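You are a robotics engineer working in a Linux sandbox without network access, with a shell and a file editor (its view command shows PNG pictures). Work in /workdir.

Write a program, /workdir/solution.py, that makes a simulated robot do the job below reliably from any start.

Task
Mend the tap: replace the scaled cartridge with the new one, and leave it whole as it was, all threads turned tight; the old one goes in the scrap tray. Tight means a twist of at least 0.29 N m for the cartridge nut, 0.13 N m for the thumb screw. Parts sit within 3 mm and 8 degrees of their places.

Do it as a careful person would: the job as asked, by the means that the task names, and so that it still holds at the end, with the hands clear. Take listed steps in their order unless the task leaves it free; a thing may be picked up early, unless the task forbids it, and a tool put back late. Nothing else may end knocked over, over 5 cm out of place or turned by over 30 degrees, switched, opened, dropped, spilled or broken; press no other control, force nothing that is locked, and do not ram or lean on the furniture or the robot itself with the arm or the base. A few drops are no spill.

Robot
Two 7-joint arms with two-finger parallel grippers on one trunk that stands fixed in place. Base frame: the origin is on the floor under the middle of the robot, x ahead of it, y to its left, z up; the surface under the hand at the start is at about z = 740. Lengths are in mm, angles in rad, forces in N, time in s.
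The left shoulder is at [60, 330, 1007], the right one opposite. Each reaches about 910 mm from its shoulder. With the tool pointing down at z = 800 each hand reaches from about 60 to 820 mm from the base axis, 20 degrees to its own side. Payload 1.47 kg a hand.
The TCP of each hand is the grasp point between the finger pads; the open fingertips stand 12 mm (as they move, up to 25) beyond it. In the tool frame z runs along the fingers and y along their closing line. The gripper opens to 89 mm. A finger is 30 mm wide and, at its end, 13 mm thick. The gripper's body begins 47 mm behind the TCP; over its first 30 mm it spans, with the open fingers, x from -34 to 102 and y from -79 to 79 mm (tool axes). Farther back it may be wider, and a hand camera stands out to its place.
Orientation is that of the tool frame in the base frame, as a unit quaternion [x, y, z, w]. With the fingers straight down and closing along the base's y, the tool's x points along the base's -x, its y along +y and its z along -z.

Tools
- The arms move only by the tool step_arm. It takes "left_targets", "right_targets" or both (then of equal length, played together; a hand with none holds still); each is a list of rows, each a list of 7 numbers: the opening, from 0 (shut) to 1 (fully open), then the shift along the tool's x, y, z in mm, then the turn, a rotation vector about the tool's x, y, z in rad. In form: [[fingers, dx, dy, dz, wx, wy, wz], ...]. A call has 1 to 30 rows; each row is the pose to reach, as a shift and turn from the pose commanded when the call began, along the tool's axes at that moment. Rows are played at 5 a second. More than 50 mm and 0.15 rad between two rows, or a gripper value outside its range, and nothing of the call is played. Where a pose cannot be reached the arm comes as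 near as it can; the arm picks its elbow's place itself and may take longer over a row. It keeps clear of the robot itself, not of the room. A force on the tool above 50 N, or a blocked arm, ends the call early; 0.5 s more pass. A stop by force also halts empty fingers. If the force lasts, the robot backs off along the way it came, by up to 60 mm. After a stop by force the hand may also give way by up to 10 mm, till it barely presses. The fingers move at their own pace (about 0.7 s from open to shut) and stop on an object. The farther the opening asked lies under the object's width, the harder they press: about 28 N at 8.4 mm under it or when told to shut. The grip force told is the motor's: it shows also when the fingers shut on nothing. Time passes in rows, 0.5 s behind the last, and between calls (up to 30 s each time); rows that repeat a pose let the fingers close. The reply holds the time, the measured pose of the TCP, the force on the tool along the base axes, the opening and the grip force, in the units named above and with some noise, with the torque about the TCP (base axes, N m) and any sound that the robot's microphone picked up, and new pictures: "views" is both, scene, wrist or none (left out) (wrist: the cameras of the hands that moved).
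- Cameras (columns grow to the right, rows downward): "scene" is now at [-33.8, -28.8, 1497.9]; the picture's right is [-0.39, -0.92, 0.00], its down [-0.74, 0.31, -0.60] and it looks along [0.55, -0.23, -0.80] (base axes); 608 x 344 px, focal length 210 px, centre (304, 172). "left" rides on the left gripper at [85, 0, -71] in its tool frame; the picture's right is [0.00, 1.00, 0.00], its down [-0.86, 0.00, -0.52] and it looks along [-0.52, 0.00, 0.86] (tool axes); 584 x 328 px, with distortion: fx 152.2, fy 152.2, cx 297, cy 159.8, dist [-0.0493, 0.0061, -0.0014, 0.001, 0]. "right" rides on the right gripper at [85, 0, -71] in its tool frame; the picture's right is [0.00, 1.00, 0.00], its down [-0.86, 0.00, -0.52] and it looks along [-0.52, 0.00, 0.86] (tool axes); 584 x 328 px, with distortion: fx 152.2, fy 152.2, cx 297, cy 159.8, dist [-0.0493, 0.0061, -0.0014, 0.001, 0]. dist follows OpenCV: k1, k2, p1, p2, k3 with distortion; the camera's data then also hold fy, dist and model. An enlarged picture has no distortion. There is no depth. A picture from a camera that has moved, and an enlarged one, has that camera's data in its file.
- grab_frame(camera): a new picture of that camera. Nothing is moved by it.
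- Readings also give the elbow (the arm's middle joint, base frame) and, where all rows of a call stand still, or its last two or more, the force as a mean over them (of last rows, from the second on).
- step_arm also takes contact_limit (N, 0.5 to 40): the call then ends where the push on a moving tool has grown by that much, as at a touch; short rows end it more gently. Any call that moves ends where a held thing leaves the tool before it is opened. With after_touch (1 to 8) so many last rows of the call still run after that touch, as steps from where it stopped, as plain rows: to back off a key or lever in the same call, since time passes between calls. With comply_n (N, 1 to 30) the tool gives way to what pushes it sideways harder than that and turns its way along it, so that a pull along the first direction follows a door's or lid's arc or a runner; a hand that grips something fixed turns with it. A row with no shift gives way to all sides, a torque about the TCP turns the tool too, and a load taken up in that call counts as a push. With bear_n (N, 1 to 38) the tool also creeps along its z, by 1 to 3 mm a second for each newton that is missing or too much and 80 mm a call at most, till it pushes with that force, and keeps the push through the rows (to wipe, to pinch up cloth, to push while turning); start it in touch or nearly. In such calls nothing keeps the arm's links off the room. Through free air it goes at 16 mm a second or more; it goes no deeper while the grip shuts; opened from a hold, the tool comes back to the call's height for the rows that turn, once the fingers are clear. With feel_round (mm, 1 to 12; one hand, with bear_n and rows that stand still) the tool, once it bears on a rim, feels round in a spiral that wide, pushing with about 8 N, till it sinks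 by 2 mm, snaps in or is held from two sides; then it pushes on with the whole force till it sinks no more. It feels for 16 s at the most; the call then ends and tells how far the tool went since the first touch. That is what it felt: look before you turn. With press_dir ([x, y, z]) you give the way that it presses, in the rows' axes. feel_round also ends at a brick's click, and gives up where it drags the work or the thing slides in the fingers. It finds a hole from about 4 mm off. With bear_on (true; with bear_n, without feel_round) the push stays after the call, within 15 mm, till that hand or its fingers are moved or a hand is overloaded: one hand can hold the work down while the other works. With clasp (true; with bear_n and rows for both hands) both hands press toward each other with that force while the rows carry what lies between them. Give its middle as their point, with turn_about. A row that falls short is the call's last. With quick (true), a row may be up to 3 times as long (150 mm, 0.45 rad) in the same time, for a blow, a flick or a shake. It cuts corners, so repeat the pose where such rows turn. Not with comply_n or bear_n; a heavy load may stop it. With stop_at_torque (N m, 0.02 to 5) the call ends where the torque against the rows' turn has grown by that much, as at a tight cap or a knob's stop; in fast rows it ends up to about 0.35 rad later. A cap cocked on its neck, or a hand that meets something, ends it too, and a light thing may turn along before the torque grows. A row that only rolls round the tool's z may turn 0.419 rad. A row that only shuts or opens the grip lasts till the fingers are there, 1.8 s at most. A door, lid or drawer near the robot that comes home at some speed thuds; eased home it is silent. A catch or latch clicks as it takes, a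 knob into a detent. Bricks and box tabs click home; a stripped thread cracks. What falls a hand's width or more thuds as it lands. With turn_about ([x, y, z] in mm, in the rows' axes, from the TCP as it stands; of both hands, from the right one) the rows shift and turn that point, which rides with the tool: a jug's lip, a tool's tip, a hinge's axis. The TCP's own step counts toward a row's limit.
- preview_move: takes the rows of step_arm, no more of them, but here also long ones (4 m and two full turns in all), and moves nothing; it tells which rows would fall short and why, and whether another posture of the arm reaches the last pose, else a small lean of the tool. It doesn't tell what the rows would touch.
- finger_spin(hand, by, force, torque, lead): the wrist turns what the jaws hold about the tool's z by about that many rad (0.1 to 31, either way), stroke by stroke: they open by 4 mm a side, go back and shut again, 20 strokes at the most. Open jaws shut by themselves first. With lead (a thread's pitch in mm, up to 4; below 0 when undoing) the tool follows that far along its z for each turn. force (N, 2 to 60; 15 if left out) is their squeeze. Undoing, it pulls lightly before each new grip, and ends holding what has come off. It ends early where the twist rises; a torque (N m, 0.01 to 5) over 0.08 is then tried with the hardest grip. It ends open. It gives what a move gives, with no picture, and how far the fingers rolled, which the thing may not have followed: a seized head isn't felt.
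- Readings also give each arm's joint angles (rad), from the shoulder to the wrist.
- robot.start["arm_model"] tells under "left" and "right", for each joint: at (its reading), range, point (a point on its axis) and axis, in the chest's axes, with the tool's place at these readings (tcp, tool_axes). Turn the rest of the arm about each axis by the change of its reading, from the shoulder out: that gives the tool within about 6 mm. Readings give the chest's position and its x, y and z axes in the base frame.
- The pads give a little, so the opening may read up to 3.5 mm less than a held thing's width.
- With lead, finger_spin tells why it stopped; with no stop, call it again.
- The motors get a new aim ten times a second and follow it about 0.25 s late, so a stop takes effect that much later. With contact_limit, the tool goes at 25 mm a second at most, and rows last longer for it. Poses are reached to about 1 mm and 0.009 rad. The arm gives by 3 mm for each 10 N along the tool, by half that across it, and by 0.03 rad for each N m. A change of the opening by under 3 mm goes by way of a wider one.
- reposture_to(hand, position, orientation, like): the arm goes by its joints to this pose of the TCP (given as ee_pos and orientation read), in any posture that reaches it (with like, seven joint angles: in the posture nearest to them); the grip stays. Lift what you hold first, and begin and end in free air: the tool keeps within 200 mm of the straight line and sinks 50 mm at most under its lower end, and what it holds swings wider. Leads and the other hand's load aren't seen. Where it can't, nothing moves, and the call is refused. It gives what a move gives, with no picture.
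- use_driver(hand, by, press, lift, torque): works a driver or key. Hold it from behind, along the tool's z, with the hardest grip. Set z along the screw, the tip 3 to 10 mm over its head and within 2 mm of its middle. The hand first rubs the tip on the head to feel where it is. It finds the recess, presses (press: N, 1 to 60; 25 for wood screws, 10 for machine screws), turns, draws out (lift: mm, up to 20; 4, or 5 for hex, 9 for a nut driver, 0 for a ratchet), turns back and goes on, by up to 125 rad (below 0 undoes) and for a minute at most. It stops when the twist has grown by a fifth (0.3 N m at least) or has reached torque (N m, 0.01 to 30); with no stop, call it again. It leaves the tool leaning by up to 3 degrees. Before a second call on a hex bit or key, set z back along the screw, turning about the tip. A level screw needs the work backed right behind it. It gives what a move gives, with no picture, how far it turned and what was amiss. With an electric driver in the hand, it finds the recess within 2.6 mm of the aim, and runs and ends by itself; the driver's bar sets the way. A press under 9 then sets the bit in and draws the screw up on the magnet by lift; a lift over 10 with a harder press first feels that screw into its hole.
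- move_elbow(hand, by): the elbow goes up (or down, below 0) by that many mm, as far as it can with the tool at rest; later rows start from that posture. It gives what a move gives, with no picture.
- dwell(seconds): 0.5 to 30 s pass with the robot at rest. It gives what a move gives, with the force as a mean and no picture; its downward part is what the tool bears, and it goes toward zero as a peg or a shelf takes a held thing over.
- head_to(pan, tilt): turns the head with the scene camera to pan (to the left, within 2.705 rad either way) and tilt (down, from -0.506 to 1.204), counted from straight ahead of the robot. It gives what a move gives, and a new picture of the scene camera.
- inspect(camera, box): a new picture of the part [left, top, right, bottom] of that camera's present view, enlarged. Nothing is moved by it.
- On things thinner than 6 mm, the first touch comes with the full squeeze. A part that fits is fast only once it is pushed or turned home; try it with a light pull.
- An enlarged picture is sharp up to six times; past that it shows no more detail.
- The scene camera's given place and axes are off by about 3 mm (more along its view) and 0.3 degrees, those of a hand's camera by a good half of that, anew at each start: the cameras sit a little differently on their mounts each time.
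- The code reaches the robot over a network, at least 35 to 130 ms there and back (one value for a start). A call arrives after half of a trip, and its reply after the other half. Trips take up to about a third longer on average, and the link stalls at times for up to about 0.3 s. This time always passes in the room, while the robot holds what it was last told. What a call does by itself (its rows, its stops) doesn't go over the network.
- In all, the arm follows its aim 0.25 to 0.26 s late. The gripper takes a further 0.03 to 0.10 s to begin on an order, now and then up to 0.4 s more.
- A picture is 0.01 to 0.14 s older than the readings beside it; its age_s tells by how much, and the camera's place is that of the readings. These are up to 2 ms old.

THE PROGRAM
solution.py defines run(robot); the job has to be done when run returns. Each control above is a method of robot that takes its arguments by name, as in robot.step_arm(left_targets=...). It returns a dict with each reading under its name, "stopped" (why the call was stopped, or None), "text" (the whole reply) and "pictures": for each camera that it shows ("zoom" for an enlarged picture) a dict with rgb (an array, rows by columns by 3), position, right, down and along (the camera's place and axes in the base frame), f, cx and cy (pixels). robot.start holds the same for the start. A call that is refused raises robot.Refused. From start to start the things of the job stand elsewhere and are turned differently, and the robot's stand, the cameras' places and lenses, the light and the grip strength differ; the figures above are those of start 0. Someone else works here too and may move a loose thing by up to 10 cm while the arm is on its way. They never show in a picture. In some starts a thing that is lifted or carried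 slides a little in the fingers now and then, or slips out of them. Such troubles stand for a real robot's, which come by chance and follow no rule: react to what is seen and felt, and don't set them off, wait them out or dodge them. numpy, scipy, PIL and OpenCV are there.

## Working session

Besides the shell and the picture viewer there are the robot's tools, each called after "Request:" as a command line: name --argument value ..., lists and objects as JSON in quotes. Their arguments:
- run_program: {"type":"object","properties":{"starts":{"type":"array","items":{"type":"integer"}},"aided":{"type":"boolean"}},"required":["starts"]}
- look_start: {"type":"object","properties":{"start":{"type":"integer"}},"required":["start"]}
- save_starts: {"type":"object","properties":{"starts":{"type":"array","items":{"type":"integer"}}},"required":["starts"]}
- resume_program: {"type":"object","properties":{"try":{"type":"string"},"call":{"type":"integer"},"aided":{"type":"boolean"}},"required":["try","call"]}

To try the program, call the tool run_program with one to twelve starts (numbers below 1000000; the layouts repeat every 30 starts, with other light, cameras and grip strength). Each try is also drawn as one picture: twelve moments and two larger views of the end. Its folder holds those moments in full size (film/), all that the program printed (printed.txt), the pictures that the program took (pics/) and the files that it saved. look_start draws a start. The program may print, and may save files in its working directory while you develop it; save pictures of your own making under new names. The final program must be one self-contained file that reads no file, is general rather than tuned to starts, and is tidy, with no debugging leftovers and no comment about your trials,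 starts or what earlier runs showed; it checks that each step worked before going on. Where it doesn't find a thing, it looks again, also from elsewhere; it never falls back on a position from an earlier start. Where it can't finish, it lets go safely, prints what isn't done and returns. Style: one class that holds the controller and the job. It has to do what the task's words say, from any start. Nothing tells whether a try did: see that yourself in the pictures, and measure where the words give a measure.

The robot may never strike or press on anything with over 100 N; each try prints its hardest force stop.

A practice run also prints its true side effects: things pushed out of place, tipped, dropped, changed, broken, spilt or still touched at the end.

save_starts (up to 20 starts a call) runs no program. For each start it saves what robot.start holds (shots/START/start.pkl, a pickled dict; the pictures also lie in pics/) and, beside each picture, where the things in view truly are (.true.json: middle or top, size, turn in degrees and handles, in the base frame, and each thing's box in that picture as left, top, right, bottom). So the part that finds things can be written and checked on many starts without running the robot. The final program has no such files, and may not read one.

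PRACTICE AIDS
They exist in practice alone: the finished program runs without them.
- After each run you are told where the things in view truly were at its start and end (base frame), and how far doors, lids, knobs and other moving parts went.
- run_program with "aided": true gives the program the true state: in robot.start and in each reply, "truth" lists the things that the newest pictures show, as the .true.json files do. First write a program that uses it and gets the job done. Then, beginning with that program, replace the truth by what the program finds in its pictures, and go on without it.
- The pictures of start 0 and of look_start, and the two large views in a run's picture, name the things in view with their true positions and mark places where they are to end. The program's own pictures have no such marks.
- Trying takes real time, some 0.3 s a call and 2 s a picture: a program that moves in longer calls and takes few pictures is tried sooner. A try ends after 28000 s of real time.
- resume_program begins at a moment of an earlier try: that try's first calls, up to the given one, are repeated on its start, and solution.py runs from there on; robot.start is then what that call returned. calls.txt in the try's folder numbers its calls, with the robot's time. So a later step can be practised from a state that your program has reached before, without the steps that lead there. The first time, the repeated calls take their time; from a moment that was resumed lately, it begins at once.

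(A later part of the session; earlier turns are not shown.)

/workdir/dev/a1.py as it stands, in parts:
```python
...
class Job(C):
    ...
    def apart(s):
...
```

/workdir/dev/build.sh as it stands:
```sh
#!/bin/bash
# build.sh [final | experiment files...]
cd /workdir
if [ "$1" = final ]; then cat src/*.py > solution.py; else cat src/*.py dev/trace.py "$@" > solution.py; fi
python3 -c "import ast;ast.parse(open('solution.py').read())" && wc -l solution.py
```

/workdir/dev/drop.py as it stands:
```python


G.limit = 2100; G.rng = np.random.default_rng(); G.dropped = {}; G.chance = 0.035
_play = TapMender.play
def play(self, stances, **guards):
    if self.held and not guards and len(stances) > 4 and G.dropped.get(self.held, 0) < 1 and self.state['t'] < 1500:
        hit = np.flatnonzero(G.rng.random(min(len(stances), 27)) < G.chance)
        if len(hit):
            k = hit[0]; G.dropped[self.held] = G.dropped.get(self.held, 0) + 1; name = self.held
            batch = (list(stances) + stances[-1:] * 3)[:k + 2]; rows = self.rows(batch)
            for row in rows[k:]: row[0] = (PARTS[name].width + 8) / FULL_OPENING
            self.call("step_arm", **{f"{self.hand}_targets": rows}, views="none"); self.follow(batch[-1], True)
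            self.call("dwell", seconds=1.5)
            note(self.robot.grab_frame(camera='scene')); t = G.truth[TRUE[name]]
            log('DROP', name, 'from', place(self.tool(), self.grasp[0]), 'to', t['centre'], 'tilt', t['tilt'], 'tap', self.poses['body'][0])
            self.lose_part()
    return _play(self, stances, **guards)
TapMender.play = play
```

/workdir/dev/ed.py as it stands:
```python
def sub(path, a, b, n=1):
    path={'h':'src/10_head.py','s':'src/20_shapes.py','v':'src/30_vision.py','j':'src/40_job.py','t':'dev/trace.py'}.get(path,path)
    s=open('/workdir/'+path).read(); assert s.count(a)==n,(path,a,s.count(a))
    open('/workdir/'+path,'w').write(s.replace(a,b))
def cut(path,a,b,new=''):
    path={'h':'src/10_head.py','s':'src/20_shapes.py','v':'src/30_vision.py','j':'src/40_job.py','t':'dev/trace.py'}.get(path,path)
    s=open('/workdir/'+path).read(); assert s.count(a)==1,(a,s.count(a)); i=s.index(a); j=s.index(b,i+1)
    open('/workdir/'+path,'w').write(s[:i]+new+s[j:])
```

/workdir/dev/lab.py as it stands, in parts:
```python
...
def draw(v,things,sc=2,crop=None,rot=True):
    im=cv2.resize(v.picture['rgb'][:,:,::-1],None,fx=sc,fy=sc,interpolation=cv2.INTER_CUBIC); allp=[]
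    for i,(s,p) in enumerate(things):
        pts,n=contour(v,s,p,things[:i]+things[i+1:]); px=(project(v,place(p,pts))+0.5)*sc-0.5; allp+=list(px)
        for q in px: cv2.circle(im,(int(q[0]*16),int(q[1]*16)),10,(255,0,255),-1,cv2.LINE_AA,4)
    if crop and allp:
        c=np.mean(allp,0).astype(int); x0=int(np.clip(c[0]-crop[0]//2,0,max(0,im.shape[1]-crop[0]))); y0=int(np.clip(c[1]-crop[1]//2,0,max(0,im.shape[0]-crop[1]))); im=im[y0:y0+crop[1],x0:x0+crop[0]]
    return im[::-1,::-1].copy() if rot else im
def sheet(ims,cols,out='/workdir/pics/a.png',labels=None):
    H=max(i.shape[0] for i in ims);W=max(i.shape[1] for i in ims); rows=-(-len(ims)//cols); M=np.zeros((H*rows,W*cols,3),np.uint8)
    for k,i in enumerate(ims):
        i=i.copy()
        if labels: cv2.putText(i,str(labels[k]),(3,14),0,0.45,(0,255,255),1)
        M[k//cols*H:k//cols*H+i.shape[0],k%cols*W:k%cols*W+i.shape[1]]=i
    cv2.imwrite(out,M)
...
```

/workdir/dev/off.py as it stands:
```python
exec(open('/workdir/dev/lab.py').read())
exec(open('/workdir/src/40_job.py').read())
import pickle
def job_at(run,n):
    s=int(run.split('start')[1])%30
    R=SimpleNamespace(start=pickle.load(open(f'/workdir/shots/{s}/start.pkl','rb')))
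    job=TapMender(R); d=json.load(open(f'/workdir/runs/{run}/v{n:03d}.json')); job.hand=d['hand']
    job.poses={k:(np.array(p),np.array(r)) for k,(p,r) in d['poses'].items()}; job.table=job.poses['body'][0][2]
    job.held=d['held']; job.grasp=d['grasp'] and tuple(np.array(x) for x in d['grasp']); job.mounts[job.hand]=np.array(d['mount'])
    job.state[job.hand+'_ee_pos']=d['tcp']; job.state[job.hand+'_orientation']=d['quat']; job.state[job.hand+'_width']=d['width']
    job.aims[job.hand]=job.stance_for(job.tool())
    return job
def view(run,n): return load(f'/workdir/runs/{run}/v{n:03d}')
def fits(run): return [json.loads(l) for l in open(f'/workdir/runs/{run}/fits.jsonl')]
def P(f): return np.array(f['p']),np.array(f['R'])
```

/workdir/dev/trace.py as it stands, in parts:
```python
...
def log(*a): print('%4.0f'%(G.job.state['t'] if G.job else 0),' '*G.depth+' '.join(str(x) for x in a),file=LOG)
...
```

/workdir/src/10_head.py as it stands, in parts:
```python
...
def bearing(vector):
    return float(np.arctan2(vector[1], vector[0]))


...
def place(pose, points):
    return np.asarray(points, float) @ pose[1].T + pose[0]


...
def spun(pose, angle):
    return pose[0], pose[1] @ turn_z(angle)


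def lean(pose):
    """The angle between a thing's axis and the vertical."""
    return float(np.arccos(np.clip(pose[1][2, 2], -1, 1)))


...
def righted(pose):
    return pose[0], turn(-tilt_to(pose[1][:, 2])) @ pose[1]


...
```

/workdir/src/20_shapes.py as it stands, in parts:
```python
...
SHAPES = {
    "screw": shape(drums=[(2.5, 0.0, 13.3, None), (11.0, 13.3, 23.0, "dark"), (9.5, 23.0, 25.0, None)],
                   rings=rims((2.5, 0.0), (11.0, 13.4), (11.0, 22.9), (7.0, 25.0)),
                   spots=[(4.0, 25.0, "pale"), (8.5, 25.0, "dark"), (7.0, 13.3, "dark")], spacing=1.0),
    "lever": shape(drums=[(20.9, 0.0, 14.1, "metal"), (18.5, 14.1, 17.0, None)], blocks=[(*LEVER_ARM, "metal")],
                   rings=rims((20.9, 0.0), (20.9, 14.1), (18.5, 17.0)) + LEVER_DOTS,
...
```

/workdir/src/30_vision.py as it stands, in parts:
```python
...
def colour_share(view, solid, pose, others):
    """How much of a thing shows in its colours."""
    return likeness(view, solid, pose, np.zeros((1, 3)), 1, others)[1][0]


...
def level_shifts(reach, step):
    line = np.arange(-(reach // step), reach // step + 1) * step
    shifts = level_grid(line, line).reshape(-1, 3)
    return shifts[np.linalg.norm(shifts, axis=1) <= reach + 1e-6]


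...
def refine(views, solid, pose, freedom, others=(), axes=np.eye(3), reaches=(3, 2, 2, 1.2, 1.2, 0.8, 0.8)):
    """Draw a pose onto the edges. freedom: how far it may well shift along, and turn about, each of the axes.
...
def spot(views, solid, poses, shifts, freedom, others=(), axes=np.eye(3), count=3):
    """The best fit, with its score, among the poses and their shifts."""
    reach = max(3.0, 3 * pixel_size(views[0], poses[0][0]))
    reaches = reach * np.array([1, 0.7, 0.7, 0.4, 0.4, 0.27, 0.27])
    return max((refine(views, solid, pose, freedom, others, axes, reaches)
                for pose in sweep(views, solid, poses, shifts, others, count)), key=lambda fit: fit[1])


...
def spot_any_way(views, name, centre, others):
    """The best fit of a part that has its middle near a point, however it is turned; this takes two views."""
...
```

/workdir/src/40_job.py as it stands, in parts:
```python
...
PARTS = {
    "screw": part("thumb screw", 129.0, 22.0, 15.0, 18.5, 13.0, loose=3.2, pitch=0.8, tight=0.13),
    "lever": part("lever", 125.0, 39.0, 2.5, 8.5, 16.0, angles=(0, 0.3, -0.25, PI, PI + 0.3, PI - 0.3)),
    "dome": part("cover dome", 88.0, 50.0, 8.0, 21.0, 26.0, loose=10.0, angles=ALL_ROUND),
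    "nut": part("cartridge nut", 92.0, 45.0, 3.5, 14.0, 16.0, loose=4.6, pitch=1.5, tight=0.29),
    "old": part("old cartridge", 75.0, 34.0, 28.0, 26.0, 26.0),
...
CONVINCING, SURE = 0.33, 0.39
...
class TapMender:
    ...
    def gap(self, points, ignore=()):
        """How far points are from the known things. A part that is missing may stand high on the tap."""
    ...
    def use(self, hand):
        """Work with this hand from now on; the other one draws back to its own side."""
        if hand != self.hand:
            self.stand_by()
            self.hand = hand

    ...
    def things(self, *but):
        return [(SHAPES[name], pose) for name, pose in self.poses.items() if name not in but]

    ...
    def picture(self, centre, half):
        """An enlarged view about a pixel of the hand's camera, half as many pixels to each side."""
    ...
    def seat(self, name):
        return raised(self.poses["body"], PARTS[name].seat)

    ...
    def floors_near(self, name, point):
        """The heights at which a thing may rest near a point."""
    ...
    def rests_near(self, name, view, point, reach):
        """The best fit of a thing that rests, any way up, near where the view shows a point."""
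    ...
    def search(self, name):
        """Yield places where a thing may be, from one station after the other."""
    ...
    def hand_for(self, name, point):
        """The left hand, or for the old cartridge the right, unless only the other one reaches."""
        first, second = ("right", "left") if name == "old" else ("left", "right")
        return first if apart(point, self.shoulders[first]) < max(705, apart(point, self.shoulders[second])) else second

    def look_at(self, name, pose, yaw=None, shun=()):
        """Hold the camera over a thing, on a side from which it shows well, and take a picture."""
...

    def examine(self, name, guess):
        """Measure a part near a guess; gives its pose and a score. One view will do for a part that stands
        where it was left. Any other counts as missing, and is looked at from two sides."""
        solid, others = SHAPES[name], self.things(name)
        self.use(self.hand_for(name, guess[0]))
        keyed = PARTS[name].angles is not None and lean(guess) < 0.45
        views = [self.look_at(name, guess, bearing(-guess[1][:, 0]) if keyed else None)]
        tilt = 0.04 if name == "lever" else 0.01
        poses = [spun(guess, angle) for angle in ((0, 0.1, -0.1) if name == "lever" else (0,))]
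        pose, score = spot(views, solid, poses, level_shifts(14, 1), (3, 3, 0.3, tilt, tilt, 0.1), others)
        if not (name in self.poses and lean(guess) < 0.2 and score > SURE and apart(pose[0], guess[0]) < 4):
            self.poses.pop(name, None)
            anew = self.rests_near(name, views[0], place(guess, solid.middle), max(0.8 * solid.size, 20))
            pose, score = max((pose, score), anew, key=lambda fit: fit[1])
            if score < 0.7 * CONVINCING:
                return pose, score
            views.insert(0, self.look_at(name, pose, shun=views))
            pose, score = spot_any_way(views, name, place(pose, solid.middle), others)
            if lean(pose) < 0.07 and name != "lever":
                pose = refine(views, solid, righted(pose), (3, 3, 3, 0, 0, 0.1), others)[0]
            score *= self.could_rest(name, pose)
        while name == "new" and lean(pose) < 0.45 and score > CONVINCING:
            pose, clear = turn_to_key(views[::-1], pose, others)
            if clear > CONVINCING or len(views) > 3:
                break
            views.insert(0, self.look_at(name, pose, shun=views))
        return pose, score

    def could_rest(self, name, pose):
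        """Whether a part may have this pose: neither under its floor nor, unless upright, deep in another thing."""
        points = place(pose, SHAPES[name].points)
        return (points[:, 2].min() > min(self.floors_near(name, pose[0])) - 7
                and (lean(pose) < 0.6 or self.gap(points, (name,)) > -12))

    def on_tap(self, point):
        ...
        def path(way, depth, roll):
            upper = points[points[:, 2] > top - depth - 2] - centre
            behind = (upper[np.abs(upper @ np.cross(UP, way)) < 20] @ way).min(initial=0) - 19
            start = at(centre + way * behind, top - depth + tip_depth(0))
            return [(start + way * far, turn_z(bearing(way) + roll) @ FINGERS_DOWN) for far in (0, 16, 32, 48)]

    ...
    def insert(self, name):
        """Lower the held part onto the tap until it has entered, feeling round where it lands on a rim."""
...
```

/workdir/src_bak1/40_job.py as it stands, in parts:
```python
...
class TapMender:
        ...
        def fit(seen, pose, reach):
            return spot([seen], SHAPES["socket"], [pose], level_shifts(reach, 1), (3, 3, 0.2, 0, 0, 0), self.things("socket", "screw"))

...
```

```bash
cd /workdir; grep -n -B6 -A12 "any dome \[v40 " runs/030_start68/log.txt | grep -v " \. " | sed -e 's/  */ /g' | cut -c1-170; python3 - <<'E'
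exec(open('/workdir/dev/off.py').read())
run='030_start68'; job=job_at(run,39); ims=[]
p=job.seat('dome')
for n in (39,40):
    v=view(run,n); q,s=spot([v],SHAPES['dome'],[p],level_shifts(14,1),(3,3,.3,.01,.01,.1),job.things('dome'))
    print(n,q[0],s,colour_share(v,SHAPES['dome'],q,job.things('dome')))
    ims+=[v.picture['rgb'][::-1,::-1,::-1].copy(),draw(v,[(SHAPES['dome'],q)],sc=1)]
sheet(ims,2)
E
```

```text
207- 252 > locate l dome
208- 252 > examine l dome ([446.7 0.1 828.3] ln0.00 x3.14 z-2.72)
210- 263 spot dome [v39] 1 [([447.1 -0. 828.4] ln0.00 x3.14 z0.69) 0.37] ERR[0.2 0. 0.4] tilt 0/0 dyaw 0 age 0 0.3s
211- 263 spot dome [v39] 134 [([461.2 15.2 872.1] ln2.33 x-0.06 z3.05) 0.48] ERR[ 1.3 16.4 13.7] tilt 133/0 dyaw 176 age 0 0.9s
213: 267 any dome [v40 v39] [([448.2 2.3 828.4] ln0.11 x-1.72 z-1.91) 0.33] ERR[0.5 0.6 0.3] tilt 6/0 dyaw 81 age 0 3.8s
214- 267 < examine [([448.2 2.3 828.4] ln0.11 x-1.72 z-1.91) 0.00] ERR[0.5 0.6 0.3] tilt 6/0 dyaw 81 age 0
215- 267 > watch_tap l
217- 273 spot body [v41] 5 [([446.4 0.1 740.3] ln0.00 x-3.14 z-1.72) 0.70] 0.1s
218- 273 spot body [v41] 5 [([446.7 0.4 740.3] ln0.00 x-3.13 z0.55) 0.66] 0.1s
219- 273 spot body [v41] 5 [([449. -3.1 740.3] ln0.00 x3.08 z-2.76) 0.34] 0.1s
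220- 273 spot body [v41] 5 [([446.5 11. 740.3] ln0.00 x-3.14 z-2.43) 0.31] 0.1s
221- 273 > examine l dome ([446.7 0.1 833.3] ln0.00 x3.14 z-2.72)
223- 278 spot dome [v42] 1 [([443.6 0.6 833.2] ln0.00 x3.14 z-1.96) 0.32] ERR[-3.5 0.6 5.2] tilt 0/0 dyaw 0 age 0 0.2s
224- 278 spot dome [v42] 134 [([462.4 12.3 871.9] ln2.31 x0.00 z-3.14) 0.32] ERR[ 2.1 12.3 13.7] tilt 132/0 dyaw -179 age 0 1.0s
39 [447.12  -0.02 828.36] 0.37153088106181426 1.0
40 [447.13  -0.76 828.45] 0.5326471431343278 1.0
```

View /workdir/pics/a.png

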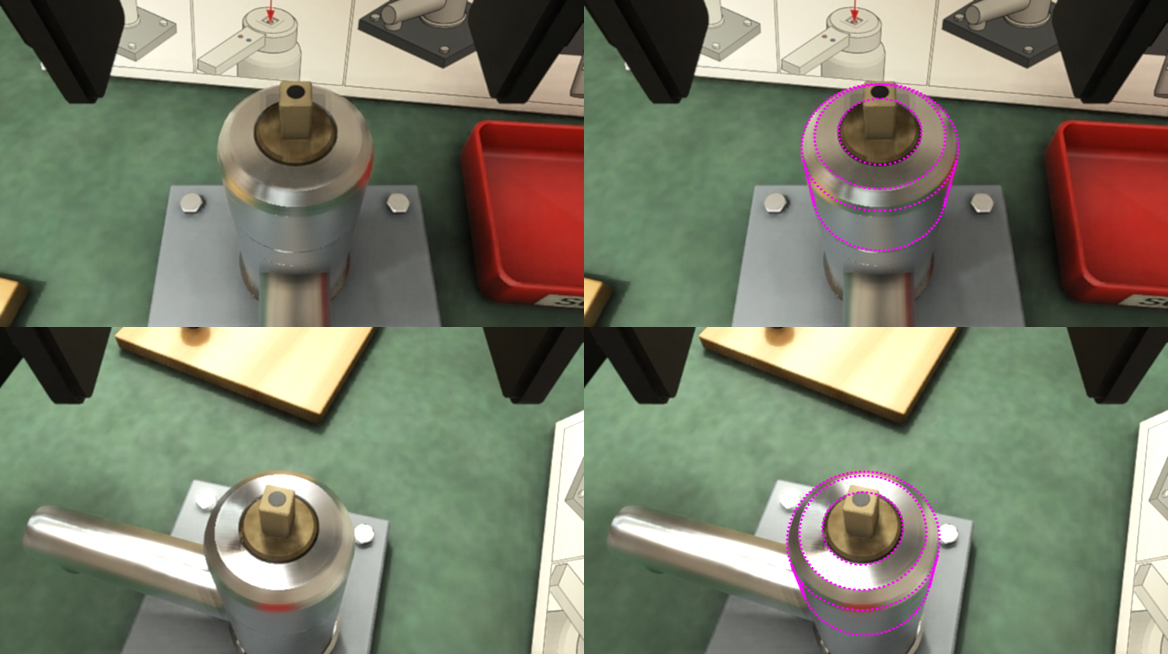

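```bash
cd /workdir; cat > dev/t35.py <<'E'
import glob,re,collections,sys,numpy as np
res=collections.defaultdict(list)
for d in sorted(sum((glob.glob(f'/workdir/runs/{r}_start*') for r in sys.argv[1:]),[])):
    L=open(d+'/log.txt').read().split('\n'); ctx=None
    for l in L:
        m=re.search(r'> (examine|sits|in_hand|socket_in_place) (\w) ?(\w*)(?: \(\[(.*?)\])?',l)
        if m: ctx=m[1]+('@tap' if m[4] and float(m[4].split()[2])>800 else ''); continue
        m=re.search(r'spot (\w+) \[(v.*?)\] (\d+) \[\(.*\) (\S+)\](?: ERR\[(.*?)\])?',l)
        if m and ctx:
            err=np.linalg.norm(np.array(m[5].split(),float)) if m[5] else 0
            if err<4: res[m[1],ctx].append((float(m[4]),d[-14:].split('/')[-1],m[2]))
            ctx=None
for k,l in sorted(res.items()):
    l.sort(); print(k,len(l),np.percentile([x[0] for x in l],[0,5,25,50]).round(2),[x for x in l[:3] if x[0]<0.42])
E
python3 dev/t35.py 026 027 028 029 030 2>&1 | cut -c1-230
```

```text
('dome', 'examine') 55 [0.2  0.23 0.47 0.52] [(0.2, '030_start67', 'v96'), (0.21, '030_start67', 'v293'), (0.22, '030_start67', 'v125')]
('dome', 'examine@tap') 23 [0.34 0.36 0.44 0.51] [(0.34, '029_start29', 'v28'), (0.36, '030_start66', 'v43'), (0.37, '029_start1044', 'v36')]
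('dome', 'in_hand') 36 [0.48 0.6  0.65 0.68] []
('dome', 'sits') 20 [0.46 0.46 0.49 0.51] []
('lever', 'examine') 53 [0.25 0.28 0.52 0.56] [(0.25, '030_start61', 'v97'), (0.27, '030_start62', 'v190'), (0.28, '030_start61', 'v61')]
('lever', 'examine@tap') 24 [0.4  0.4  0.46 0.51] [(0.4, '030_start64', 'v26'), (0.4, '030_start68', 'v27'), (0.41, '029_start29', 'v24')]
('lever', 'in_hand') 45 [0.21 0.22 0.57 0.65] [(0.21, '030_start65', 'v47'), (0.22, '030_start62', 'v147'), (0.22, '030_start70', 'v50')]
('lever', 'sits') 20 [0.46 0.47 0.5  0.51] []
('new', 'examine') 62 [0.34 0.44 0.54 0.62] [(0.34, '029_start1044', 'v19')]
('new', 'in_hand') 37 [0.42 0.48 0.53 0.56] []
('new', 'sits') 21 [0.37 0.49 0.53 0.59] [(0.37, '030_start66', 'v88')]
('nut', 'examine') 44 [0.35 0.57 0.66 0.7 ] [(0.35, '030_start66', 'v128')]
('nut', 'examine@tap') 23 [0.47 0.59 0.64 0.67] []
('nut', 'in_hand') 37 [0.24 0.67 0.77 0.79] [(0.24, '030_start69', 'v58')]
('nut', 'sits') 21 [0.45 0.53 0.57 0.66] []
('old', 'examine') 22 [0.43 0.43 0.5  0.54] []
('old', 'examine@tap') 23 [0.51 0.56 0.6  0.65] []
('old', 'in_hand') 21 [0.47 0.51 0.53 0.57] []
('screw', 'examine') 58 [0.25 0.5  0.68 0.78] [(0.25, '030_start63', 'v37'), (0.37, '030_start62', 'v37')]
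('screw', 'examine@tap') 25 [0.29 0.44 0.64 0.72] [(0.29, '030_start62', 'v20')]
('screw', 'in_hand') 60 [0.26 0.55 0.68 0.79] [(0.26, '030_start66', 'v27')]
('screw', 'sits') 20 [0.72 0.73 0.74 0.76] []
('socket', 'socket_in_place') 29 [0.26 0.29 0.49 0.57] [(0.26, '030_start69', 'v113'), (0.28, '030_start66', 'v189'), (0.3, '030_start62', 'v69')]
```

```bash
cd /workdir; grep -n -B3 -A8 "spot screw \[v20\] 1 " runs/030_start62/log.txt | grep -v " \. " | sed -e 's/  */ /g' | cut -c1-170; python3 - <<'E'
exec(open('/workdir/dev/off.py').read())
ims=[];lab=[]
for run,n,name in (('030_start62',20,'screw'),('029_start1044',19,'new'),('030_start66',88,'new'),('030_start66',128,'nut'),('030_start69',113,'socket'),('029_start29',28,'dome')):
    v=view(run,n); f=[f for f in fits(run) if f['views']==[n] and f['name']==name][0]
    ims.append(draw(v,[(SHAPES[name],P(f))],sc=1)); lab.append('%s %d %.2f cs %.2f'%(run,n,f['score'],colour_share(v,SHAPES[name],P(f),())))
sheet(ims,2,labels=lab)
E
```

```text
83- 89 > locate l screw
84- 89 > examine l screw ([447. 50.2 869.2] ln0.00 x-3.14 z-0.61)
86: 96 spot screw [v20] 1 [([446.9 49.8 869.1] ln0.00 x-3.14 z-1.87) 0.29] ERR[-0.1 -0.3 0.6] tilt 0/0 dyaw 0 age 0 0.2s
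87- 96 spot screw [v20] 134 [([448.6 40.8 882.3] ln0.09 x0.78 z-0.53) 0.25] ERR[ 2.6 -9.8 13.7] tilt 5/0 dyaw -135 age 0 0.8s
89- 100 any screw [v21 v20] [([447. 49.7 869.2] ln0.01 x-0.33 z-1.94) 0.53] ERR[ 0. -0.4 0.7] tilt 0/0 dyaw 161 age 0 2.9s
90- 100 < examine [([447. 49.6 869.2] ln0.00 x-0.33 z-2.04) 0.53] ERR[ 0. -0.4 0.7] tilt 0/0 dyaw 161 age 0
91- 100 < locate ([447. 49.6 869.2] ln0.00 x-0.33 z-2.04) ERR[ 0. -0.4 0.7] tilt 0/0 dyaw 161 age 0
92- 100 > unscrew l screw 0.06
```

View /workdir/pics/a.png

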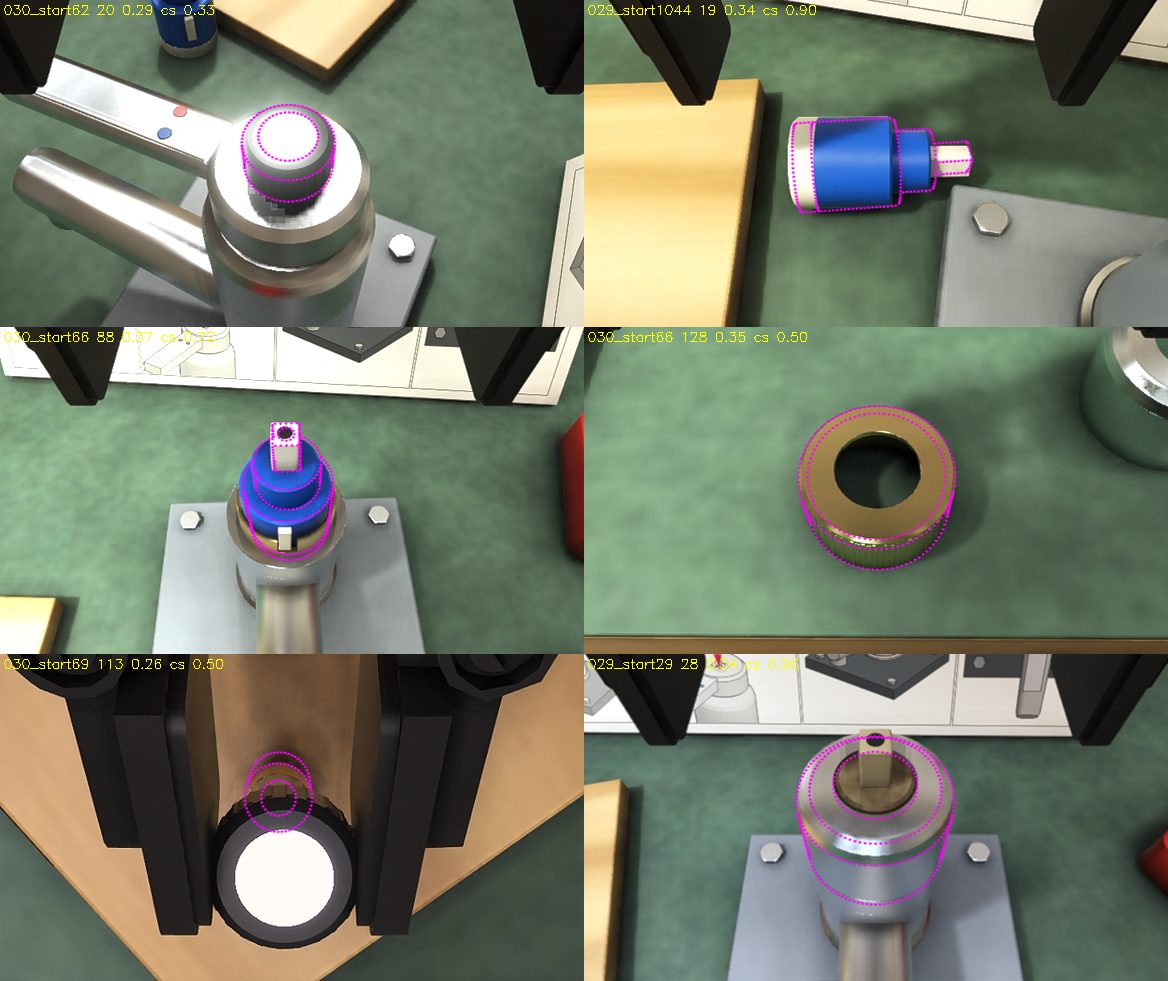

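```bash
cd /workdir; cat > /tmp/e3.py <<'E'
import sys; sys.path.insert(0,'dev')
from ed import *
s=open('src/40_job.py').read()
a=s.index('    def examine(self, name, guess):'); b=s.index('        while name == "new" and lean(pose) < 0.45')
new='''    def examine(self, name, guess):
        """Measure a part near a guess; gives its pose and a score. One clear view will do for a part that stands
        where it was left. Any other counts as missing, and is measured from two sides."""
        solid, others, views = SHAPES[name], self.things(name), []
        self.use(self.hand_for(name, guess[0]))
        yaw = bearing(-guess[1][:, 0]) if PARTS[name].angles and lean(guess) < 0.45 else None
        angles, tilt = ((0, 0.1, -0.1), 0.04) if name == "lever" else ((0,), 0.01)
        for _ in range(3):
            views.insert(0, self.look_at(name, guess, yaw, shun=views))
            pose, score = spot(views[:1], solid, [spun(guess, angle) for angle in angles], level_shifts(14, 1),
                               (3, 3, 0.3, tilt, tilt, 0.1), others)
            as_left = name in self.poses and lean(guess) < 0.2 and apart(pose[0], guess[0]) < 4
            if not (as_left and 0.75 * CONVINCING < score <= SURE):
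                break
        if not (as_left and score > SURE):
            self.poses.pop(name, None)
            anew = self.rests_near(name, views[0], place(guess, solid.middle), max(0.8 * solid.size, 20))
            pose, score = max((pose, score), anew, key=lambda fit: fit[1])
            if score < 0.7 * CONVINCING:
                return pose, score
            views = [self.look_at(name, pose, shun=views[:1]), views[0]]
            pose, score = spot_any_way(views, name, place(pose, solid.middle), others)
            if lean(pose) < 0.07 and name != "lever":
                pose = refine(views, solid, righted(pose), (3, 3, 3, 0, 0, 0.1), others)[0]
            score *= self.could_rest(name, pose)
'''
open('src/40_job.py','w').write(s[:a]+new+s[b:])
sub('j','''        return (points[:, 2].min() > min(self.floors_near(name, pose[0])) - 7
                and (lean(pose) < 0.6 or self.gap(points, (name,)) > -12))
''','''        floor = min(self.seat(name)[0][2], *self.floors_near(name, pose[0]))
        return points[:, 2].min() > floor - 7 and (lean(pose) < 0.6 or self.gap(points, (name,)) > -12)
''')
E
python3 /tmp/e3.py; dev/build.sh dev/drop.py
```

```text
1852 solution.py
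```

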